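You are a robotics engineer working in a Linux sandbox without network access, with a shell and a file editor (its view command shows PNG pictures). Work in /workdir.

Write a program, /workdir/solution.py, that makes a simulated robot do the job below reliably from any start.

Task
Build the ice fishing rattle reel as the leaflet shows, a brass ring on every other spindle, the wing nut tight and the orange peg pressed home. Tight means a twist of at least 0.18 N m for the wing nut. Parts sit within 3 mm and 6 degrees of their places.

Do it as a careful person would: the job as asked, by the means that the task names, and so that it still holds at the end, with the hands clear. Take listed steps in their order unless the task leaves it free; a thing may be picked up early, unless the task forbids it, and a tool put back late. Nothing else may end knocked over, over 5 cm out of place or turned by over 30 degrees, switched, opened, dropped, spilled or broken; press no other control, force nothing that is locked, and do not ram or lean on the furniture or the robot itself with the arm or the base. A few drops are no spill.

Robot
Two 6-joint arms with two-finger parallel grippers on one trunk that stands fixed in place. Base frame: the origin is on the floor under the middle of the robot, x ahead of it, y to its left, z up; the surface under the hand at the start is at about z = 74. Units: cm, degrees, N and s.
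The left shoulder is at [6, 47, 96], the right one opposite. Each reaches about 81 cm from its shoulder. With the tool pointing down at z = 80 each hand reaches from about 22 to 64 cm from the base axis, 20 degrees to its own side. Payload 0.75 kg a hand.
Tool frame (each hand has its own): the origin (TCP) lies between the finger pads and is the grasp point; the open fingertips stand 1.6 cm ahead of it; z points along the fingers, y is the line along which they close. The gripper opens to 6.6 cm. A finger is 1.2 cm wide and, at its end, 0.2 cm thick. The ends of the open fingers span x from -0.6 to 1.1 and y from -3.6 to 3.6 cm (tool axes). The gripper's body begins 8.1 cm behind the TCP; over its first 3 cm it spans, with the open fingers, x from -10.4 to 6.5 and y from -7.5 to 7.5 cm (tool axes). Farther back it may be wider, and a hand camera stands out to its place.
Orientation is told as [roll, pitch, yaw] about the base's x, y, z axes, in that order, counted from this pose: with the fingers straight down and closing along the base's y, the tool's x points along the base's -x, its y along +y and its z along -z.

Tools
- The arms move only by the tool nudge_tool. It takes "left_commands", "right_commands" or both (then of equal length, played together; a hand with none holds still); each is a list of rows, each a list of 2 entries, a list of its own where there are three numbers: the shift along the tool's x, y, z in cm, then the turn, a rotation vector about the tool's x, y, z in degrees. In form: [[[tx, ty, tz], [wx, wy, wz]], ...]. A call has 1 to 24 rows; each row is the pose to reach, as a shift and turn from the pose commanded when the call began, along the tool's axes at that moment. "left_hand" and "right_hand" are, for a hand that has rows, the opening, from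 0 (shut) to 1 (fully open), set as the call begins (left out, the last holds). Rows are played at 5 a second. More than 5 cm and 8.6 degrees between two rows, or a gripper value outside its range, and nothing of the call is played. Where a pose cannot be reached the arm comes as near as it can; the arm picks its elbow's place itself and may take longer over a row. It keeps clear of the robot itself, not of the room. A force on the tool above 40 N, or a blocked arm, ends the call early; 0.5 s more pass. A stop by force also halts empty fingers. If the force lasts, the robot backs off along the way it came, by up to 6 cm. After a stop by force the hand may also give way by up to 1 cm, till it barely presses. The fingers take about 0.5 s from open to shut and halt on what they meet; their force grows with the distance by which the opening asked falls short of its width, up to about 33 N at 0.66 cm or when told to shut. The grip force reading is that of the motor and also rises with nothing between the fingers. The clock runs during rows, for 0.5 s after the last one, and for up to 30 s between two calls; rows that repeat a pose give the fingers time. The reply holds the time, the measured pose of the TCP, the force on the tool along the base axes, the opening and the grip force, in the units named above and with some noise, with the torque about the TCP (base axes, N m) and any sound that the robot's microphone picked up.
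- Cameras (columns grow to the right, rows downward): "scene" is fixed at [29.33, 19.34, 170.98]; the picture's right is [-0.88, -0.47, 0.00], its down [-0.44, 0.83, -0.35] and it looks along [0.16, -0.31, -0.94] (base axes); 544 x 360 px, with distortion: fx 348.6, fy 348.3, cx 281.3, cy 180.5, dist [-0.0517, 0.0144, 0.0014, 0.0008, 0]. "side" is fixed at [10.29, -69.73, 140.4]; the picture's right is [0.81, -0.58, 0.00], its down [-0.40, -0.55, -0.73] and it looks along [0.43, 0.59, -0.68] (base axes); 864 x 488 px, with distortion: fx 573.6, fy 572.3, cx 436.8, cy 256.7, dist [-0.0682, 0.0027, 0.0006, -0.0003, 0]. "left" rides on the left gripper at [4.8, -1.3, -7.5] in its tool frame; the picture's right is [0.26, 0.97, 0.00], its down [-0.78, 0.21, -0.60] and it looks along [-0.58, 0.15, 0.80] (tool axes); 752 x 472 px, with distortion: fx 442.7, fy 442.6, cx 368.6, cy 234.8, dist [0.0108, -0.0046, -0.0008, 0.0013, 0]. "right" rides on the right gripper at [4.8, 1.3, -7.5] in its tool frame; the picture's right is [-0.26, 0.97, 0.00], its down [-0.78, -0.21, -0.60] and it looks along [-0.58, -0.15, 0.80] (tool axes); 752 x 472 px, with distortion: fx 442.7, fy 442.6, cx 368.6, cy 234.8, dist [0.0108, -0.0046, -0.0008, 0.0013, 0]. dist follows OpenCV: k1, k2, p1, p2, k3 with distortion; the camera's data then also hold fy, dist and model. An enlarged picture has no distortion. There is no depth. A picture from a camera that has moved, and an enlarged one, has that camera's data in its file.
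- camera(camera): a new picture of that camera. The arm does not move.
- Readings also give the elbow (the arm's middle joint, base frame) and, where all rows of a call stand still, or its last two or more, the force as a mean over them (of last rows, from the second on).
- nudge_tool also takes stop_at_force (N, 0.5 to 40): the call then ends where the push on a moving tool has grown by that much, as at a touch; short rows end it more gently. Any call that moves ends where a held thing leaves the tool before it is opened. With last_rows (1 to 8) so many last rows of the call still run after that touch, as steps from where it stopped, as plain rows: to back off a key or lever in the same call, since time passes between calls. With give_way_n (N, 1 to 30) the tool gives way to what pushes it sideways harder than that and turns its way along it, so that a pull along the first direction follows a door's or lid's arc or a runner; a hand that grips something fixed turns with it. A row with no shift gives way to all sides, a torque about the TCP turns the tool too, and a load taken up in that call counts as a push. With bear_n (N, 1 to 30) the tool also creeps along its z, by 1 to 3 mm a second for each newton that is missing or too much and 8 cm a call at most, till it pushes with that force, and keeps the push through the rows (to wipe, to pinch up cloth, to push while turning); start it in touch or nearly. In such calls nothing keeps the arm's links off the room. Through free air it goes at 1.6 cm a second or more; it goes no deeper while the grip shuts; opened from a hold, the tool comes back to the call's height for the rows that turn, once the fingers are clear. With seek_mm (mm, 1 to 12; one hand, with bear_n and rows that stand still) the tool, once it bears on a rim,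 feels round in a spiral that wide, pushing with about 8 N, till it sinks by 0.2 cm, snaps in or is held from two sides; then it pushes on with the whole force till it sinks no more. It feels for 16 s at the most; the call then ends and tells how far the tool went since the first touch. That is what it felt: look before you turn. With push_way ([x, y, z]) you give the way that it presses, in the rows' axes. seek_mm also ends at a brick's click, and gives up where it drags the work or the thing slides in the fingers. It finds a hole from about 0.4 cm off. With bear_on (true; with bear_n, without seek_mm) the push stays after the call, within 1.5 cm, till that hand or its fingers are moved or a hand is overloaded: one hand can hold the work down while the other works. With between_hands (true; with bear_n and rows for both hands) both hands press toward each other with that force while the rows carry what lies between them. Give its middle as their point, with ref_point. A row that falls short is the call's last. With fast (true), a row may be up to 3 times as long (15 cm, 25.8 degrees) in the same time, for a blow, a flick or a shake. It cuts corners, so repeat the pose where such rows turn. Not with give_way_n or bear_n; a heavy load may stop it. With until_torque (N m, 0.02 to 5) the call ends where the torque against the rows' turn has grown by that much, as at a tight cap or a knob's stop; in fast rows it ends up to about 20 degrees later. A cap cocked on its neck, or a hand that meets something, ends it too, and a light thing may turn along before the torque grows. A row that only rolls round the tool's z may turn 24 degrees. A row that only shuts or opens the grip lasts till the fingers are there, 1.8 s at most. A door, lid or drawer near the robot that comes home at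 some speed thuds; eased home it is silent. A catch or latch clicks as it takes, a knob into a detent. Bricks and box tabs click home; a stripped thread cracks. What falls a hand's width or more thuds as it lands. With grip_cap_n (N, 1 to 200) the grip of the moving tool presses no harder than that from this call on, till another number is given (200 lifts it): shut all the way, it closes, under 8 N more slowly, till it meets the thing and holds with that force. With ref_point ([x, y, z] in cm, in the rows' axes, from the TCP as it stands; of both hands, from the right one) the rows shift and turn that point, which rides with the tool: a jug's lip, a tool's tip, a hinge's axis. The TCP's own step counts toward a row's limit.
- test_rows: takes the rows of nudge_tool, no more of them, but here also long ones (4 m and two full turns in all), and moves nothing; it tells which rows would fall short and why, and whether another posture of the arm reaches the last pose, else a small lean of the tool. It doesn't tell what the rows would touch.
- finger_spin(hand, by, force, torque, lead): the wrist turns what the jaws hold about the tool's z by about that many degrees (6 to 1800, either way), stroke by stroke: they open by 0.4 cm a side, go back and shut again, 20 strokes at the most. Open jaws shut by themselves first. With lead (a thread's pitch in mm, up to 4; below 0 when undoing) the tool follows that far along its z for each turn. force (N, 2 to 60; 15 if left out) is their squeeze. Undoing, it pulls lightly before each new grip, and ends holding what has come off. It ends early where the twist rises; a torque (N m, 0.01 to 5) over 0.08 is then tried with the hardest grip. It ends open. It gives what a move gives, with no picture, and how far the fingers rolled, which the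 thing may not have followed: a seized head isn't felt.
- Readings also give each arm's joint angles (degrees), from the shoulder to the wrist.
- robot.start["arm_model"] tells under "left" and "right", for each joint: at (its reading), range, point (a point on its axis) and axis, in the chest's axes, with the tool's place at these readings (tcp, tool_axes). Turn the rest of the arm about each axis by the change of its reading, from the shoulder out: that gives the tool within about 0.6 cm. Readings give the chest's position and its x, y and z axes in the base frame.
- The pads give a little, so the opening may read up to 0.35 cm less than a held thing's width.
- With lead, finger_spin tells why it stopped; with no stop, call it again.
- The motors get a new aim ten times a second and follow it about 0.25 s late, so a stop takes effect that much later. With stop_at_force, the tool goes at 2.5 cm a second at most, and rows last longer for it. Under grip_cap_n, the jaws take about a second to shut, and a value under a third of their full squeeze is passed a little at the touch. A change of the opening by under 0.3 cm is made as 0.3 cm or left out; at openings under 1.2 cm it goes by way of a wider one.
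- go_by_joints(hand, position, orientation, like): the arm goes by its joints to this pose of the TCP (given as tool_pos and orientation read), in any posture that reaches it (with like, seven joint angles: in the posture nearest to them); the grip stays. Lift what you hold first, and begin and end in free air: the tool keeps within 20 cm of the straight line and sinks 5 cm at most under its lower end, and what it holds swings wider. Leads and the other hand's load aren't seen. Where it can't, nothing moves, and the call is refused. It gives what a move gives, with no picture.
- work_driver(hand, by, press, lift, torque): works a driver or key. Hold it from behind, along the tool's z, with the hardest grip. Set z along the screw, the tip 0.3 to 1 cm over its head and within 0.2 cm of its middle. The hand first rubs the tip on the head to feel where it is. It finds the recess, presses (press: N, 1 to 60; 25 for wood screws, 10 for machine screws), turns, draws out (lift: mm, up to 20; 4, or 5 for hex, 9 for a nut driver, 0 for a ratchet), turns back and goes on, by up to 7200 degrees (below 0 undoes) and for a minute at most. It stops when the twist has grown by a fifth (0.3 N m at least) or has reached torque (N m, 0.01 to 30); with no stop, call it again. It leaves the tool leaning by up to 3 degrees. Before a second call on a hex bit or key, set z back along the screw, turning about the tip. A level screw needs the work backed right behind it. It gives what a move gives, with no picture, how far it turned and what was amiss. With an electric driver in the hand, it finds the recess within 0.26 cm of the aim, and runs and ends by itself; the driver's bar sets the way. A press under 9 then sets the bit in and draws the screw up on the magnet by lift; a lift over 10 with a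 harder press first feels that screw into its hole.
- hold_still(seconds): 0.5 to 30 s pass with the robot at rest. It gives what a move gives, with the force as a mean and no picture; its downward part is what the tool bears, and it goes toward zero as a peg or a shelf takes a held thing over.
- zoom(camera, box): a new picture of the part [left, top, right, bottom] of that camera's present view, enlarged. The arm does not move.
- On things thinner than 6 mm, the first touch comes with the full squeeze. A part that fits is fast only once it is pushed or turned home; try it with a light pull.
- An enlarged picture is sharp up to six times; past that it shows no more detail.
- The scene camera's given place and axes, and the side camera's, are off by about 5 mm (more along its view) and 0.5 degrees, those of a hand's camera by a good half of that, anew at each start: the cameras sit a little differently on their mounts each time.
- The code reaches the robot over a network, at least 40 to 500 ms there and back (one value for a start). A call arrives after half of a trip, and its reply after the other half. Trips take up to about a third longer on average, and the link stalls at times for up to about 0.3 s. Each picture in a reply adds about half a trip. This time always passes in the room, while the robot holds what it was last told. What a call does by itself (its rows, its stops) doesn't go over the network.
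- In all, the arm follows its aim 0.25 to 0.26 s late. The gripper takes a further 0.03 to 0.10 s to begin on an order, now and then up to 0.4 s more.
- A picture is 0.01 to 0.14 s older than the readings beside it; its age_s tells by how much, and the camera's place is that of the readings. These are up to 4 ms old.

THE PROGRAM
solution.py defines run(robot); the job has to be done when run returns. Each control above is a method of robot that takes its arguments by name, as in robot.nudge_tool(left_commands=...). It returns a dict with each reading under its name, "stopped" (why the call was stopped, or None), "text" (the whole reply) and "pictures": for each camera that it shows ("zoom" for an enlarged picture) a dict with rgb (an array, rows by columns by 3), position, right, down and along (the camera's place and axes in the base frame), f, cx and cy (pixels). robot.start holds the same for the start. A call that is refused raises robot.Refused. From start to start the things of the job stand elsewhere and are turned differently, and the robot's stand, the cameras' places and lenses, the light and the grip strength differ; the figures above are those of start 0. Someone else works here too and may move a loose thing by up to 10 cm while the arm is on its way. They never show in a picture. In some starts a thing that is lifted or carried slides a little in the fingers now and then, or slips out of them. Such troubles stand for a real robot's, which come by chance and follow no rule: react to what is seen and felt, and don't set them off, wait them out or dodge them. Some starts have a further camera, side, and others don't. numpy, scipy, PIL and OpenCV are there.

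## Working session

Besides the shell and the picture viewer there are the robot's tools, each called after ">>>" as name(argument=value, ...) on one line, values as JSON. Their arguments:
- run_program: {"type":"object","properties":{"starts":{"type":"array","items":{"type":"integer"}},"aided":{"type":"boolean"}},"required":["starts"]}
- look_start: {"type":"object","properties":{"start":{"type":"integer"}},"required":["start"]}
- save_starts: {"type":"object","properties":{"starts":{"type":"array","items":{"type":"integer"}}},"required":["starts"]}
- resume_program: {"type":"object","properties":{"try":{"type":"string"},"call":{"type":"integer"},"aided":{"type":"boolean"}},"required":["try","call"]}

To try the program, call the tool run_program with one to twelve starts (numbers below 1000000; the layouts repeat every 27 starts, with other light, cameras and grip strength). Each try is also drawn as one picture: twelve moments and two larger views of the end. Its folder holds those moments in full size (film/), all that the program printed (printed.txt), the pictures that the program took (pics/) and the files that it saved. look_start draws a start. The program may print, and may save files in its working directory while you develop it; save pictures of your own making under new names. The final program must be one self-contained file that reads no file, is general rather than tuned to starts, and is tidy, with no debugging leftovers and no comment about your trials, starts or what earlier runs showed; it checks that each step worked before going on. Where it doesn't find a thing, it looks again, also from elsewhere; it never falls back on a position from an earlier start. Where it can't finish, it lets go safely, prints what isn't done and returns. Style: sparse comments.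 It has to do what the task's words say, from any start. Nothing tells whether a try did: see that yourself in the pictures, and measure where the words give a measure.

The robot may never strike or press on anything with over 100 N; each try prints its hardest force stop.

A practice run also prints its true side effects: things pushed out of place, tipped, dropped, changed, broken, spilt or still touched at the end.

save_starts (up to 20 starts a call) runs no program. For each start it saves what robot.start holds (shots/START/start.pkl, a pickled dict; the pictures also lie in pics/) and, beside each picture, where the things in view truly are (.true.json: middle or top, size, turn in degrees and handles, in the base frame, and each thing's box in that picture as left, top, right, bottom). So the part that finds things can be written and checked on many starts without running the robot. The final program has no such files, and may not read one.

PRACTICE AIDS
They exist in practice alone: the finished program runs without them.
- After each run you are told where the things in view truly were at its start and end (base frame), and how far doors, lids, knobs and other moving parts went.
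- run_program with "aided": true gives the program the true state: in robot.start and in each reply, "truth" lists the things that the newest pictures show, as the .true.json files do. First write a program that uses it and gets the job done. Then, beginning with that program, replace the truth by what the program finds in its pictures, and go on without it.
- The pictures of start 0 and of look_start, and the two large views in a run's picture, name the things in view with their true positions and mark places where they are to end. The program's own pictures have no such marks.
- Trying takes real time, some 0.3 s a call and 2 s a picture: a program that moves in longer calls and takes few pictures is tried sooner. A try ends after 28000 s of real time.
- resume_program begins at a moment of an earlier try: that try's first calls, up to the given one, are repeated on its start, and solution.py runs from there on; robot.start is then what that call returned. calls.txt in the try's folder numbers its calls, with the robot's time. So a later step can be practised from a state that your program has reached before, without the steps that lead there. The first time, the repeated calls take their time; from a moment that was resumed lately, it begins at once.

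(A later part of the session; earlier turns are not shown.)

```bash
cd /workdir && cat src/40_arm.py src/50_bench.py src/60_plan.py
```

```text
# ---------------------------------------------------------------- arms

UPPER_ARM, FOREARM, WRIST, BEND = 30.58, 30.0, 19.97, 11.23 * DEG
LOWEST = np.array([-120, -60, 20, -150, 14, -168]) * DEG
HIGHEST = np.array([120, 68, 150, 150, 120, 168]) * DEG
FINGERS_DOWN = np.diag([-1., 1, -1])


def forward(q):
    """The tool's pose from the shoulder."""
    turn = rz(q[0])
    fore = turn @ ry(q[1] + q[2])
    R = fore @ rz(q[3]) @ ry(q[4]) @ rz(q[5])
    return pose(turn @ ry(q[1] + BEND)[:, 2] * UPPER_ARM + fore[:, 2] * FOREARM + R[:, 2] * WRIST, R)


def backward(T):
    w = T[:3, 3] - WRIST * T[:3, 2]
    d, line = np.linalg.norm(w), np.arctan2(np.hypot(w[0], w[1]), w[2])
    a = np.arccos(np.clip((UPPER_ARM ** 2 + d * d - FOREARM ** 2) / (2 * UPPER_ARM * d), -1, 1))
    b = np.arccos(np.clip((FOREARM ** 2 + d * d - UPPER_ARM ** 2) / (2 * FOREARM * d), -1, 1))
    M = (rz(bearing(w)) @ ry(line + b)).T @ T[:3, :3]
    return np.array([bearing(w), line - a - BEND, a + b + BEND, np.arctan2(M[1, 2], M[0, 2]),
                     np.arccos(np.clip(M[2, 2], -1, 1)), np.arctan2(M[2, 1], -M[2, 0])])


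def loads(q):
    """Gravity's torque on each joint, roughly from -1 to 1."""
    upper, s, c = np.sin(q[1] + BEND), np.sin(q[1] + q[2]), np.cos(q[1] + q[2])
    hand = s * np.cos(q[4]) + c * np.cos(q[3]) * np.sin(q[4])
    return np.array([0, .55 * upper + .35 * s + .1 * hand, .78 * s + .22 * hand, -s * np.sin(q[3]) * np.sin(q[4]),
                     c * np.sin(q[4]) + s * np.cos(q[3]) * np.cos(q[4]), 0])


def margin(q):
    """How far a posture is from the joints' limits, a stretched elbow and a straight wrist."""
    return min((q - LOWEST).min(), (HIGHEST - q).min(), q[2] - 36 * DEG)


class Arm:
    """One arm. q is what its joints read; at() is where the tool truly is, as far as the filter knows."""
    DOUBT = np.r_[np.array([1, 1, 1, 2, 2, 2, .6, .6, .8, .8]) * DEG, .2, .12, .08, .2]
    SAG = np.array([0, 1.45, .62, .4, .2, 0]) * DEG
    PLAY = np.array([[.12, .35, .35, .24, .22, .25], [0, .65, 0, 0, 0, 0]]) * DEG
    STIFFNESS = np.array([16000, 16000, 16000, 2000, 2000, 2000])

    def __init__(self, robot, side, belief):
        self.robot, self.side, self.belief = robot, side, belief
        self.sign = 1 if side == 'left' else -1
        self.shoulder = np.array([6., 47 * self.sign, 96])
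        self.slots = belief.add(len(self.DOUBT))
        belief.loosen(self.slots, self.DOUBT)
        self.trim = np.zeros((2, 6))
        self.take(robot.start)
        self.aim = None
        self.first = Picture(robot.start['pictures'][side])
        self.mount = inv(self.read) @ self.first.T
        self.camera = Frame(belief, self, self.mount, spread(.2, .45, .25, .25))
        self.load = None

    def take(self, reply):
        roll, pitch, yaw = np.array(reply[self.side + '_orientation']) * DEG
        self.read = pose(reply[self.side + '_tool_pos'], rz(yaw) @ ry(pitch) @ expm([roll, 0, 0]) @ FINGERS_DOWN)
        self.q = backward(shifted(self.read, -self.shoulder))
        self.width, self.reply = reply[self.side + '_width'], reply

    def error(self, q):
        x = self.belief.x[self.slots]
        return x[:6] + np.r_[0, x[6:10], 0] * loads(q)

    def root(self):
        return self.shoulder + self.belief.x[self.slots[10]] * UP

    def at(self, q=None):
        q = self.q if q is None else q
        return shifted(forward(q + self.error(q)), self.root()) @ pose(self.belief.x[self.slots[11:]])

    def chain(self):
        return list(self.slots)

    def joints(self, T):
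        q = backward(shifted(T @ pose(-self.belief.x[self.slots[11:]]), -self.root()))
        return q - self.error(q - self.error(q))

    def picture(self, box=None):
        if box is None:
            picture = Picture(self.robot.camera(camera=self.side)['pictures'][self.side])
        else:
            picture = Picture(self.robot.zoom(camera=self.side, box=box)['pictures']['zoom'])
        self.q = backward(shifted(picture.T @ inv(self.mount), -self.shoulder))
        return picture

    def anchor(self):
        """Rows count from the commanded pose; this makes that pose known again."""
        self.aim = shifted(forward(self.q + self.lead(self.q, 0)), self.shoulder)
        M = self.aim[:3, :3] @ FINGERS_DOWN
        angles = np.array([np.arctan2(M[2, 1], M[2, 2]), -np.arcsin(M[2, 0]), bearing(M[:, 0])]) / DEG
        self.take(self.robot.go_by_joints(hand=self.side, position=self.aim[:3, 3].tolist(),
                                          orientation=angles.tolist(), like=list(self.reply[self.side + '_joint angles'])))

    def play(self, aims, opening=None, **options):
        """Commands these joint angles, one after another; tells why the arm stopped early, if it did."""
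        last = self.aimed()
        poses = [self.aim]
        for q in aims:
            rolls = np.abs(q - last)[:5].max() < 1e-6
            step = offset(forward(last), forward(q))
            turn = max(np.abs(q - last).max(), np.linalg.norm(step[3:]))
            n = int(max(np.linalg.norm(step[:3]) / 4.7, turn / ((23.5 if rolls else 8.2) * DEG))) + 1
            poses += [shifted(forward(last + (q - last) * k / n), self.shoulder) for k in range(1, n + 1)]
            last = q
        if opening is not None:
            options[self.side + '_hand'] = float(np.clip(opening / FULL_OPENING, 0, 1))
        for i in range(1, len(poses), 24):
            rows = [offset(self.aim, T) for T in poses[i:i + 24]]
            options[self.side + '_commands'] = [[x[:3].tolist(), (x[3:] / DEG).tolist()] for x in rows]
            self.take(self.robot.nudge_tool(**options))
            self.aim = poses[i + len(rows) - 1]
            if self.reply['stopped']:
                self.aim = None
                return self.reply['stopped']

    def lead(self, q, way):
        """How far the command must be ahead of joints that move this way, against weight and friction."""
        load = loads(q)
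        return self.trim[0] - self.SAG * load + way * (self.PLAY[0] + self.PLAY[1] * np.abs(load) + self.trim[1])

    def follow(self, path, opening=None, free=True, extra=0., **options):
        """Goes along a path of joint readings and eases into its end."""
        if self.aim is None:
            self.anchor()
        way, aims, mark, q0 = np.zeros(6), [], self.q, self.q
        before = path[-2] if len(path) > 1 else self.q
        if np.abs(path[-1] - before).max() > DEG:
            path = path[:-1] + [before + k * (path[-1] - before) for k in (.6, .9, 1)]
        for q in path:
            moved = np.abs(q - mark) > np.array([.03, .05, .06, .1, .1, .15]) * DEG
            way, mark = np.where(moved, np.sign(q - mark), way), np.where(moved, q, mark)
            aims.append(q + self.lead(q, way))
        aims = list(np.array(aims) + extra)
        stopped = self.play(aims + aims[-1:], opening, **options)
        short = path[-1] - self.q
        TRACE('move', self, q0, path, aims[-1], way, free, stopped)
        if free and not stopped:
            if np.abs(short).max() > 2.5 * DEG:
                self.aim = None
            else:
                self.trim += .12 * np.clip(short, -.5 * DEG, .5 * DEG) * [np.abs(way), .5 * way]
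        return stopped

    def jacobian(self, point):
        return np.array([apply(self.at(self.q + d), point) - apply(self.at(), point) for d in np.eye(6) * 1e-4]).T / 1e-4

    def line(self, start, goal, step):
        """Joint readings along a straight line of the tool."""
        x = offset(start, goal)
        n = int(max(np.linalg.norm(x[:3]) / step, np.linalg.norm(x[3:]) / (2.2 * step * DEG))) + 1
        return [self.joints(bump(start, x * k / n)) for k in range(1, n + 1)]

    def glide(self, goal, step=1.5, **options):
        return self.follow(self.line(self.at(), goal, step), **options)

    def aimed(self):
        if self.aim is None:
            self.anchor()
        return backward(shifted(self.aim, -self.shoulder))

    def grip(self, opening, rows=3, **options):
        return self.play([self.aimed()] * rows, opening, **options)

    def roll(self, angle, step, opening=None, wait=0, **options):
        """Turns the last joint alone, after some rows of rest for the fingers."""
        q = self.aimed()
        return self.play([q + a * np.eye(6)[5] for a in [0] * wait + list(spaced(0, angle, step)[1:])], opening, **options)

    def springs(self, force):
        """How far the joints' commands must go on for the fingertips to push with this force."""
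        return self.jacobian(FINGERTIP).T @ force / self.STIFFNESS

    def arc(self, q0, q1, floor):
        """Joint readings from one posture to another, raised where the fingertips would dip under the floor."""
        A, B = self.at(q0), self.at(q1)
        n = int(max(np.abs(q1 - q0).max() / (6 * DEG), np.linalg.norm(A[:3, 3] - B[:3, 3]) / 3.5)) + 1
        path = []
        for k in range(1, n):
            q = q0 + (q1 - q0) * k / n
            for _ in range(3):
                tip = apply(self.at(q), FINGERTIP) - self.shoulder
                q[1] -= max(floor - self.shoulder[2] - tip[2], 0) / max(np.hypot(tip[0], tip[1]), 20)
            path.append(q)
        return path + [q1]


# ---------------------------------------------------------------- the bench and what is on it

class Bench:
    def __init__(self, robot):
        self.robot, self.belief = robot, Filter()
        self.arms = [Arm(robot, side, self.belief) for side in ('left', 'right')]
        self.things, self.leaflet, self.busy = [], None, None

    def add(self, name, parent, T, doubt):
        self.things.append(Thing(self.belief, KINDS[name], parent, T, doubt))
        return self.things[-1]

    def cover(self, camera, but=None):
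        """All that may hide a thing from a camera, in that camera's frame."""
        solids = [(t.shape, t.at()) for t in self.things if t is not but]
        solids += [(shape, arm.at() @ T) for arm in self.arms for shape, T in jaws(arm.width)]
        solids += [(shape, arm.at()) for arm in self.arms if arm.camera is not camera for shape in HOUSING]
        back = inv(camera.at())
        return Group(*[(shape, back @ T) for shape, T in solids])

    def find_fingers(self, arm, picture):
        """The fingers in the picture tell how the camera sits on the hand."""
        tips = Thing(self.belief, Kind('fingers', Group(*jaws(arm.width, [FINGER]))), arm, np.eye(4), np.zeros(6))
        return sight(picture, arm.camera, tips, Group(*[(s, inv(arm.camera.local()) @ T)
                                                       for s, T in jaws(arm.width, [KNUCKLE])]), .3)

    def snapshot(self, arm, things):
        """A picture of the hand's camera, enlarged as far as these things are sure to stay in it."""
        spots = []
        for thing in things:
            T, _, S = self.belief.predict(arm.camera, thing)
            P = apply(T, thing.shape.skin)
            room = (3 * np.sqrt(np.linalg.eigvalsh(S[:3, :3])[1]) + .4) * arm.first.f[0] / P[:, 2:].clip(4)
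            spots += [arm.first.pixel(P) - room, arm.first.pixel(P) + room]
        size = arm.first.size
        low, high = np.vstack(spots).min(0).clip(0, size), np.vstack(spots).max(0).clip(0, size)
        half = size * max(((high - low) / size).max(), .25) / 2
        if half[0] > .42 * size[0]:
            return arm.picture()
        middle = np.clip((low + high) / 2, half, size - half)
        return arm.picture([int(v) for v in np.r_[middle - half, middle + half]])

    def see(self, arm, *things):
        return self.read(self.snapshot(arm, things), arm.camera, things)

    def read(self, picture, camera, things):
        """Finds these things in a picture, the one that shows most first; tells which were found."""
        def shown(t):
            return len(picture.outline(t.shape, inv(camera.at()) @ t.at(), self.cover(camera, t))[0])
        found, counts = {}, {t: shown(t) for t in things}
        for thing in sorted(things, key=counts.get, reverse=True):
            cover = self.cover(camera, thing)
            found[thing] = counts[thing] > 20 and sight(picture, camera, thing, cover)
            if counts[thing] > 60 and not found[thing]:
                before, root = self.belief.P.copy(), thing.hosts()[-1]
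                root.loosen(spread(.6, 0, 0, 0) if root.parent is None else spread(.4, .4, 8, 0))
                for host in thing.hosts():
                    host.loosen(spread(0, 0, 0, 10 if host.period else 0))
                found[thing] = sight(picture, camera, thing, cover, .55)
                if not found[thing]:
                    self.belief.P = before
        return [found[t] for t in things]


def viewpoint(target, azimuth, tilt, distance, angle=23 * DEG):
    """The tool's pose at which its camera has the target at this distance, just beyond the fingertips."""
    R = facing(azimuth, tilt)
    return pose(target - R @ [4.8 - distance * np.sin(angle), 0, distance * np.cos(angle) - 7.5], R)


# ---------------------------------------------------------------- choosing grasps

FLOOR = TABLE + 14.5
SPINS = 24
TILTS = np.array([0, 10, 20, 28, 35, 42, -10, -20]) * DEG
HOUSING_CORNERS = np.vstack([block.corners for block in HOUSING])


class Obstacles:
    """The things near a place, as points that the gripper has to stay clear of."""

    def __init__(self, bench, place, but=()):
        skins = [apply(t.at(), t.shape.skin) for t in bench.things if t not in but]
        skins = [P[np.linalg.norm((P - place)[:, :2], axis=1) < 22] for P in skins]
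        skins = [P for P in skins if len(P)] + [np.zeros((1, 3))]
        self.points, self.starts = np.vstack(skins), np.cumsum([0] + [len(P) for P in skins[:-1]])
        self.leaflet = bench.leaflet

    def cost(self, T, width):
        P = apply(inv(T), self.points)
        P[:, 1] = np.abs(P[:, 1])
        body = np.min([block.distance(P) for block in HOUSING], axis=0)
        P[:, 1] -= width / 2
        fingers = np.minimum(FINGER.distance(P), KNUCKLE.distance(P))
        corners = apply(T, HOUSING_CORNERS)
        body = np.r_[np.minimum.reduceat(body, self.starts), corners[:, 2].min() - TABLE]
        fingers = np.minimum.reduceat(fingers, self.starts)
        if self.leaflet:
            tips = apply(T, np.vstack([apply(S, shape.corners) for shape, S in jaws(width)]))
            body = np.r_[body, self.leaflet.gap(T, HOUSING)]
            fingers = np.r_[fingers, self.leaflet.gap(T, jaws(width)) - .3]
        if body.min() < .5 or fingers.min() < .08:
            return np.inf
        return (np.maximum(2 - body, 0) ** 2).sum() + 6 * (np.maximum(.7 - fingers, 0) ** 2).sum()


def strain(arm, *poses):
    """A cost for the postures of these poses; infinite where the arm cannot take them well."""
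    Q = [arm.joints(T) for T in poses]
    least = min(margin(q) for q in Q)
    if least < 0:
        return np.inf
    return 3 * max(1 - least / (14 * DEG), 0) ** 2 + .25 * Q[0][3] ** 2 + .1 * Q[0][5] ** 2


def grasp(kind, spin, tilt, grip=None):
    """The tool's pose in a part's frame, with the fingertips on the part's axis."""
    R = facing(spin * 2 * np.pi / SPINS, tilt)
    height = (kind.grip if grip is None else grip) + .5 * abs(np.sin(tilt))
    return pose(height * UP - R @ FINGERTIP, R)


def backed(T, distance):
    return T @ pose((0, 0, -distance))


def aloft(T, hang=0.):
    return shifted(T, max(FLOOR + hang - apply(T, FINGERTIP)[2], 0) * UP)


def stand_off(thing):
    return 9. if thing.name in ('disc', 'reel arm') else 5.


def pick_cost(arm, thing, G, around):
    T, width = thing.at() @ G, thing.kind.width + 1.4
    view = backed(T, stand_off(thing))
    cost = strain(arm, T, view, aloft(view), aloft(T, thing.kind.grip))
    for step in (T, backed(T, 2.5), view, shifted(T, 2.5 * UP), shifted(T, 6 * UP)):
        cost += around.cost(step, width) * (1 if step is T else .2) if cost < np.inf else 0
    return cost


def put_cost(arm, thing, T, entry, drops, around):
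    """Gives the cost of letting the thing go from the tool's pose T, and from how high that is best done."""
    width, best = thing.kind.width + .9, (np.inf, 0)
    cost = strain(arm, T, aloft(shifted(T, (entry + 3) * UP), thing.kind.grip))
    if cost < np.inf:
        heights = np.r_[drops, spaced(drops[-1], max(entry, drops[-1]) + 2, 2)[1:]]
        costs = np.array([around.cost(shifted(T, h * UP), width) for h in heights])
        best = min((cost + costs[k:].max() + .35 * h, h) for k, h in enumerate(drops))
    return best


def plan(bench, thing, goal, entry, drops, period=0., spins=range(SPINS), tilts=TILTS, arms=None):
    """The best arm, grasp, turn about the goal's axis and height of release; None if there is no way."""
    here, there = Obstacles(bench, thing.place(), [thing]), Obstacles(bench, goal[:3, 3], [thing])
    every, best = max(1, round(period * SPINS / (2 * np.pi))), (np.inf, None)
    for arm, tilt in itertools.product(arms or bench.arms, tilts):
        extra = 2 * (tilt - 15 * DEG) ** 2 + (0 if arm is bench.busy else .3)
        picks = {k: extra + pick_cost(arm, thing, grasp(thing.kind, k, tilt), here) for k in spins}
        if min(picks.values()) >= best[0]:
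            continue
        for j in range(SPINS):
            k = min((k for k in picks if (k - j) % every == 0), key=picks.get, default=None)
            if k is not None and picks[k] < best[0]:
                cost, drop = put_cost(arm, thing, goal @ grasp(thing.kind, j, tilt), entry, drops, there)
                if picks[k] + cost < best[0]:
                    best = picks[k] + cost, (arm, grasp(thing.kind, k, tilt), (j - k) * 2 * np.pi / SPINS, drop)
                    TRACE('plan', thing, arm, tilt, k, j, drop, picks[k], cost)
    TRACE('planned', thing, best[0])
    return best[1]
```

```bash
cd /workdir && cat src/70_moves.py dev.py exp_1to9.py exp.py
```

```text
# ---------------------------------------------------------------- picking and placing

class Worker(Bench):
    def travel(self, arm, goal, **options):
        hang = arm.load.kind.grip + .5 if arm.load else 0
        here = arm.at()
        up, over = aloft(here, hang), aloft(goal, hang)
        if np.linalg.norm((here - goal)[:2, 3]) < 1:
            return arm.glide(goal, 2.5, **options)
        path = arm.line(here, up, 2.5) + arm.arc(arm.joints(up), arm.joints(over), FLOOR + hang)
        return arm.follow(path + arm.line(over, goal, 2.5), **options)

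    def park(self, arm):
        self.travel(arm, pose([27, 52 * arm.sign, 102], facing(20 * DEG * arm.sign, 0)))

    def use(self, arm):
        if self.busy not in (None, arm):
            self.park(self.busy)
        self.busy = arm

    def inspect(self, arm, target, distance, things, turn=0., tilt=10 * DEG):
        around = Obstacles(self, target)
        radial = bearing(target - arm.shoulder)
        views = [(viewpoint(target, radial + turn + a, t, distance), .5 * a * a + 3 * (t - tilt) ** 2)
                 for a in np.arange(-3, 4) * 20 * DEG for t in TILTS]
        views = [(T, cost + strain(arm, T, aloft(T))) for T, cost in views]
        T, cost = min(((T, cost + around.cost(T, FULL_OPENING)) for T, cost in views if cost < np.inf),
                      key=lambda v: v[1], default=(None, np.inf))
        if cost == np.inf:
            return [False] * len(things)
        self.travel(arm, T, **({} if arm.load else {'opening': FULL_OPENING}))
        return self.see(arm, *things)

    def pick(self, arm, thing, G):
        self.use(arm)
        wide = thing.kind.width + 1.4
        self.travel(arm, backed(thing.at() @ G, stand_off(thing)), opening=FULL_OPENING if thing.name == 'disc' else wide)
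        if not self.see(arm, thing)[0]:
            raise Trouble(f'the {thing.name} is not where it was')
        T = thing.at() @ G
        arm.follow(arm.line(arm.at(), backed(T, 2), 1.5) + arm.line(backed(T, 2), T, .5), opening=wide, free=False)
        held = inv(arm.at()) @ thing.at()
        arm.grip(0)
        TRACE('note', '  gripped', thing.name, arm.width, offset(inv(G), held)[:3])
        if abs(arm.width - thing.kind.width + .15) > .4:
            raise Trouble(f'the fingers did not close on the {thing.name}')
        held[1, 3] -= apply(held, thing.kind.grip * UP)[1]
        thing.put(arm, held, spread(.15, .12, 3, 3 if thing.period else 0))
        arm.load = thing
        arm.glide(shifted(arm.at(), 1.6 * UP), .5, free=False)

    def lower(self, arm, seat, height, step, bias=0., **options):
        """Brings the held part to a height over its seat; gives where its foot then is, from that point."""
        goal = seat.at() @ at_height(height)
        arm.glide(shifted(goal, bias) @ inv(arm.load.local()), step, **options)
        miss = arm.load.place() - goal[:3, 3]
        TRACE('note', f'  lower {height:.2f}', miss)
        return miss

    def enter(self, arm, seat, entry, depth):
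        """Starts the held part into or onto its seat; pressing down pushes outward, so it aims a little inward."""
        bias, inward = np.zeros(3), -heading(bearing(seat.place() - arm.shoulder))
        for attempt in range(3):
            miss = self.lower(arm, seat, entry + .5, .5, bias) * [1, 1, 0]
            bias -= .4 * miss
            if np.linalg.norm(miss) < .2:
                if self.lower(arm, seat, entry - depth, .3, bias + .04 * (1 + attempt) * inward, free=False)[2] < .38:
                    return True
            self.lower(arm, seat, entry + 1.6, .6, free=False)
        return False

    def place(self, arm, seat, entry, drop, marks):
        part = arm.load
        for attempt in range(3):
            view = seat.at() @ at_height(entry + 2.5) @ inv(part.local())
            if part.name == 'disc':
                view = shifted(view, 10 * unit(view[:3, 0] * [1, 1, 0]))
            self.travel(arm, view)
            part.loosen(spread(.1, .1, 2, 1 if part.period else 0))
            found = self.see(arm, part, *marks)
            if not found[0]:
                raise Trouble(f'the {part.name} is not in the hand')
            if part.name == 'disc':
                self.lower(arm, seat, entry + 2.5, 2)
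            if self.enter(arm, seat, entry, min(entry + .05, .85)):
                break
            self.jostle()
        else:
            raise Trouble(f'the {part.name} did not go on')
        if entry - drop > 1:
            if entry - drop > 2.5:
                self.lower(arm, seat, drop + 1.4, .8, free=False)
            self.lower(arm, seat, drop, .4, free=False)
        self.release(arm)
        part.put(seat.parent, seat.local(), spread(.04, .1, 1, 2 if part.period else 0))
        self.jostle()

    def jostle(self):
        """Whatever touches the reel may shift it and turn its cage."""
        self.base.loosen(spread(.15, 0, 0, 1))
        if self.cage:
            self.cage.loosen(spread(0, 0, .1, 2))

    def release(self, arm):
        arm.grip(arm.load.kind.width + .9, rows=2)
        arm.load = None


# ---- dev hooks
import pickle, time, os, sys, json, glob
np.set_printoptions(precision=2, suppress=True, linewidth=200)
LOG = {'move': [], 'seen': [], 'n': 0, 'verbose': 1, 'save': 1}
def draw(pic, shape, T, im=None, cover=None, col=(0, 255, 255)):
    im = pic.rgb.copy() if im is None else im
    P, D = pic.outline(shape, T, cover or Group())
    for u, v in np.round(pic.pixel(apply(T, P))).astype(int): im[v:v + 2, u:u + 2] = col
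    return im
def TRACE(kind, *a, **k):
    if kind == 'move':
        arm, q0, path, aim, way, free, stopped = a
        LOG['move'].append(dict(side=arm.side, t=arm.reply['t'], q0=q0, goal=path[-1], n=len(path), aim=aim, way=way, free=free, q=arm.q, trim=arm.trim.copy()))
        if stopped: print('   STOPPED', stopped)
        if LOG['verbose'] > 1.5: print('   move', arm.side, arm.reply['t'], len(path), 'short', (path[-1] - arm.q) / DEG, 'miss', apply(arm.at(path[-1]), FINGERTIP) - apply(arm.at(), FINGERTIP))
    elif kind in ('seen', 'miss'):
        thing, pic, T, cover, share, odd = a[:6]
        if not hasattr(pic, 'n'):
            LOG['n'] += 1; pic.n = LOG['n']; pic.im = pic.rgb.copy()
        if kind == 'miss' or share < .65 or odd > 12: LOG['odd'] = True
        if LOG['verbose'] and (kind == 'miss' or share < .7 or odd > 12 or LOG['verbose'] > 1.2): print(f'  [{pic.n}] {kind} {thing.name} share {share:.2f} odd {odd:.1f}', *([a[6][:3], a[6][3:] / DEG] if kind == 'seen' else []))
        if LOG['save']:
            draw(pic, thing.shape, T, pic.im, cover, (0, 255, 255) if kind == 'seen' else (255, 0, 0))
            cv2.putText(pic.im, str(pic.n), (5, 22), 0, .7, (255, 255, 0), 2)
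            cv2.imwrite(f'{LOG.get("dir", ".")}/see{pic.n:03d}.jpg', pic.im[..., ::-1], [cv2.IMWRITE_JPEG_QUALITY, 85])
        if kind == 'seen' and isinstance(k['camera'].parent, Arm):
            arm = k['camera'].parent
            LOG['seen'].append(dict(n=pic.n, side=arm.side, q=arm.q, name=thing.name, slot=thing.slots[0], T=T, info=k['info'], held=thing.parent is arm, mount=arm.mount, miss=a[6], share=share, odd=odd))
    elif kind == 'cand':
        if LOG['verbose'] > 2: print('     cand', a[0].name, a[4:], a[2][:3, 3])
    elif kind == 'plan':
        LOG['plan'] = f'{a[1].side} tilt {a[2] / DEG:.0f} k {a[3]} j {a[4]} drop {a[5]} costs {a[6]:.2f} {a[7]:.2f}'
    elif kind == 'planned':
        print('PLAN', a[0].name, a[0].place(), LOG.pop('plan', None))
    elif kind == 'note':
        print(*a)
def truth(n):
    names = {}
    for f in glob.glob(f'/workdir/shots/{n}/pics/*.true.json'):
        for t in json.load(open(f))['things']: names[(t['name'], tuple(t['centre']))] = t
    return list(names.values())
def from_truth(b, n):
    out = {}
    for t in truth(n):
        c = np.array(t['centre']); a = t['yaw'] * DEG; nm = t['name'].split()[1]
        z = {'spindle': 75.3, 'washer': 76, 'collar': 76}.get(nm, 74)
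        if nm == 'arm': c = c - 5.85 * heading(a); nm = 'reel arm'
        out.setdefault(nm, []).append(b.add(nm, None, upright(c[0], c[1], z, a), spread(.4, .02, .1, 2 if KINDS[nm].period else 0)))
    T = out['spindle'][0].at(); T[:3, 3] = np.mean([s.place() for s in out['spindle']], 0) - 1.3 * UP
    b.add('rack', None, T, spread(.3, .02, .1, 1))
    b.add('tray', None, shifted(out['washer'][0].at(), -2 * UP), spread(.3, .02, .1, 1))
    return out
class Counting:
    def __init__(s, robot, n=0): s.r, s.start, s.Refused, s.n = robot, robot.start, robot.Refused, n
    def __getattr__(s, name):
        f = getattr(s.r, name)
        def g(**k):
            s.n += 1
            return f(**k)
        return g
import io
def freeze(obj):
    class P(pickle.Pickler):
        def persistent_id(s, o):
            if isinstance(o, (Counting, Fake)): return ('robot', 0)
            if isinstance(o, type) and globals().get(o.__name__) is o: return ('g', o.__name__)
            if isinstance(o, Kind) and o.name in KINDS: return ('kind', o.name)
            if isinstance(o, Picture): return ('pic', cv2.imencode('.png', o.rgb)[1].tobytes(), o.f, o.centre, o.dist, o.T)
            if isinstance(o, (Lathe, Block, Group)):
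                for k, v in globals().items():
                    if v is o: return ('g', k)
    f = io.BytesIO(); P(f).dump(obj)
    return f.getvalue()
class Fake:
    def __init__(s, start=None): s.start = start
def thaw(data, robot=None):
    class U(pickle.Unpickler):
        def persistent_load(s, p):
            if p[0] == 'pic':
                T = p[5]
                return Picture(dict(rgb=cv2.imdecode(np.frombuffer(p[1], 'u1'), 1), f=p[2][0], fy=p[2][1], cx=p[3][0], cy=p[3][1], dist=p[4], position=T[:3, 3], right=T[:3, 0], down=T[:3, 1], along=T[:3, 2]))
            return (robot or Fake()) if p[0] == 'robot' else globals()[p[1]] if p[0] == 'g' else KINDS[p[1]]
    return U(io.BytesIO(data)).load()
def checkpoint(obj, robot, name):
    open(f'ck_{name}.pkl', 'wb').write(freeze((robot.n, LOG['n'], obj)))
    print('CK', name, robot.n)
def restore(path, robot):
    robot.n, LOG['n'], obj = thaw(open(path, 'rb').read(), robot)
    return obj
plain_read = Bench.read
def read_and_keep(self, picture, camera, things):
    firsts = [a.first for a in self.arms]; replies = [a.reply for a in self.arms]
    for a in self.arms: a.first = None; a.reply = {k: v for k, v in a.reply.items() if k != 'pictures'}
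    data = freeze((self, picture, camera, things)) if LOG['save'] else None
    for a, f, r in zip(self.arms, firsts, replies): a.first, a.reply = f, r
    LOG['odd'] = False
    out = plain_read(self, picture, camera, things)
    if data and (LOG['odd'] or LOG['save'] > 1): open(f'pre{picture.n:03d}.pkl', 'wb').write(data)
    return out
Bench.read = read_and_keep
def run(robot):
    try: job(Counting(robot))
    except Trouble as e: print('TROUBLE',e)
    finally: pickle.dump(LOG,open('log.pkl','wb'))
def mount(b,part,host,T,entry,drops,marks,period=0.):
    t0=time.process_time()
    arm,G,turn,drop=plan(b,part,host.at()@T,entry,drops,period)
    print('  plan time',round(time.process_time()-t0,1))
    seat=Seat(host,T@pose(R=rz(turn)))
    b.use(arm)
    b.pick(arm,part,G)
    b.place(arm,seat,entry,drop,marks)
    print('  check',b.inspect(arm,seat.place(),22,[*marks,part],tilt=20*DEG),offset(seat.at(),part.at())[:3])
def job(robot):
    b=Worker(robot);L,R=b.arms;b.cage=None
    for a in b.arms: b.find_fingers(a,a.first)
    th=from_truth(b,0)
    th['nut']=[b.add('wing nut',None,upright(36,-6.8,74,6*DEG),spread(.4,.02,.1,5))]
    base=b.base=th['reel arm'][0]
    b.park(L)
    for arm in (R,L):
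        b.use(arm)
        for turn,tilt in((.8,0),(-.8,25)): b.inspect(arm,apply(base.at(),[4,0,4]),28,[base],turn,tilt*DEG)
    goal=upright(46,-6.5,74,-88*DEG)
    arm,G,turn,drop=plan(b,base,goal,0,[0],2*np.pi,spins=[0,12,2,22,10,14])
    b.pick(arm,base,G)
    arm.glide(shifted(arm.at(),3*UP),.7);base.loosen(spread(.3,.3,4,2));b.see(arm,base);print("droop",base.at()[:3,2])
    arm.follow(arm.arc(arm.q,arm.joints(shifted(goal,4.6*UP)@G),apply(arm.at(),FINGERTIP)[2]))
    arm.glide(goal@G,.5,free=False)
    b.release(arm);base.put(None,goal,spread(.5,.02,.1,5))
    b.inspect(arm,apply(base.at(),[4,0,4]),28,[base])
    mount(b,th['spacer'][0],base,at_height(2),11,[0,1,2,3],[base])
    disc=th['disc'][0]
    mount(b,disc,base,at_height(3.2),9.8,[.1,.6,1.2],[base],np.pi/3);b.cage=disc
    mount(b,th['sleeve'][0],base,at_height(5.6),7.4,[.1,1,2],[base,disc])
    checkpoint((b,th),robot,'a')
    for k,s in enumerate(th['spindle']):
        mount(b,s,disc,pose(HOLES[k]+.1*UP),.9,[0],[base,disc])
    checkpoint((b,th),robot,'b')
    for k,r in enumerate(th['ring']):
        mount(b,r,disc,pose(HOLES[2*k]+UP),4.6,[.3,1,2,3],[disc,th['spindle'][2*k]])
    checkpoint((b,th),robot,'c')
    d2=th['disc'][1]
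    mount(b,d2,disc,at_height(5.6),4.2,[0],[base,disc],np.pi/3)
    checkpoint((b,th),robot,'d')
    mount(b,th['washer'][0],base,at_height(11.2),1.8,[.5],[base,d2])
    mount(b,th['collar'][0],base,at_height(11.6),1.4,[.5],[base,d2])
    b.park(b.busy)
    checkpoint((b,th),robot,'e')
def run(robot):
    try: job(Counting(robot))
    except Trouble as e: print('TROUBLE',e)
    finally: pickle.dump(LOG,open('log.pkl','wb'))
def job(robot):
    b,th=restore('/workdir/runs/019_start0/ck_e.pkl',robot);L,R=b.arms;base=b.base;arm=R
    nut=th['nut'][0];d2=th['disc'][1]
    b.use(R)
    b.inspect(R,nut.place(),20,[nut])
    nut.kind=nut.kind._replace(width=1.7)
    p=plan(b,nut,base.at()@at_height(12.85),.15,[0],0,spins=[23,0,1,11,12,13],arms=[R])
    _,G,turn,drop=p
    b.pick(R,nut,G)
    seat=Seat(base,pose(12.85*UP,rz(turn)))
    b.travel(R,seat.at()@at_height(2.6)@inv(nut.local()))
    def state(tag):
        r=R.reply;lag=(backward(shifted(R.aim,-R.shoulder))[5]-R.q[5])/DEG if R.aim is not None else 99
        print(tag,'q6 %.1f lag %.1f'%(R.q[5]/DEG,lag),'w',R.width,'ax',apply(inv(base.at()),apply(R.at(),[0,0,1.6])),'Fz',r['right_wrist_force'][2],'Mz',r['right_ft_torque'][2],(r['stopped'] or '')[:60],*[l for l in r['text'].split('\n') if 'sound' in l or 'heard' in l])
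    def look(held=False):
        b.jostle();base.loosen(spread(.2,0,0,0));b.cage.loosen(spread(0,0,0,6));nut.loosen(spread(.02,.15,1,8) if not held else spread(.1,.2,3,3));b.see(R,d2,nut)
        N=inv(base.at())@nut.at()
        print('  nut',N[:3,3],N[:2,2]/DEG,'wings',round(wrap(yaw_of(nut.at())-bearing(R.at()[:3,1]),np.pi)/DEG),'base',base.place(),round(yaw_of(base.at())/DEG,1))
        return N
    for attempt in range(3):
        look(True)
        m=b.lower(R,seat,.7,.5)
        b.lower(R,seat,-.15-.5*m[2],.3,-.5*m*[1,1,0],free=False)
        state('down')
        N=look(True)
        if np.linalg.norm(N[:2,3])<.1 and N[2,3]<13: break
        b.lower(R,seat,1.6,.5,free=False)
    else: return
    R.grip(6.6);R.load=None
    nut.put(base,upright(0,0,12.85,yaw_of(N)),spread(.02,.1,1,3))
    R.glide(shifted(R.at(),3*UP));look()
    bias=np.zeros(3)
    def regrip():
        p=apply(base.at(),(nut.local()[2,3]+.35)*UP)
        for attempt in range(3):
            goal=pose(p+bias+1.6*UP,facing(yaw_of(nut.at()),0))
            q=R.joints(goal);q[5]=wrap(q[5]+75*DEG,np.pi)-75*DEG;hi=R.joints(shifted(R.at(q),UP))
            R.follow([np.r_[hi[:5],R.q[5]],hi]+R.line(R.at(hi),R.at(q),.4),opening=5.6)
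            miss=apply(R.at(),[0,0,1.6])-p;bias[:]-=.5*miss
            print('     land',miss)
            if abs(miss[2])<.3 and np.linalg.norm(miss[:2])<.35: break
    for k in range(18):
        if k%3==0 and k: R.grip(5.6,rows=2);look()
        regrip()
        q=R.aimed();dq=R.springs(-8*UP);q0=R.q[5]
        R.play([q]*4+[q+dq/2,q+dq],0);state(f'{k} press')
        if not 1.3<R.width<1.8: return
        stop=R.roll(100*DEG-q0,12*DEG,until_torque=.14);state(f'{k} turn')
        nut.put(base,upright(0,0,max(12.1,nut.local()[2,3]-.06*(R.q[5]-q0)/np.pi),yaw_of(nut.local())+q0-R.q[5]),spread(.02,.1,1,6))
        if stop: break
        R.play([R.aimed()-dq/2,R.aimed()-dq])
    R.grip(5.6);look()
    checkpoint((b,th,seat),robot,'g')
    regrip()
    q=R.aimed();dq=R.springs(-22*UP)
    R.play([q]*4+[q+dq/2,q+dq],0);state('press')
    for k in range(24):
        stop=R.roll(4*DEG,1*DEG)
        print('q6 %.1f'%(R.q[5]/DEG),'lag %.1f'%((R.aimed()[5]-R.q[5])/DEG),R.width,R.reply['right_ft_torque'][2],*[l for l in R.reply['text'].split('\n') if 'sound' in l or 'heard' in l or 'crack' in l])
        if stop: break
    R.roll(-2*DEG,2*DEG);R.play([R.aimed()-dq/2,R.aimed()-dq]);R.grip(6.6);nut.loosen(spread(0,0,0,30));look()
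```

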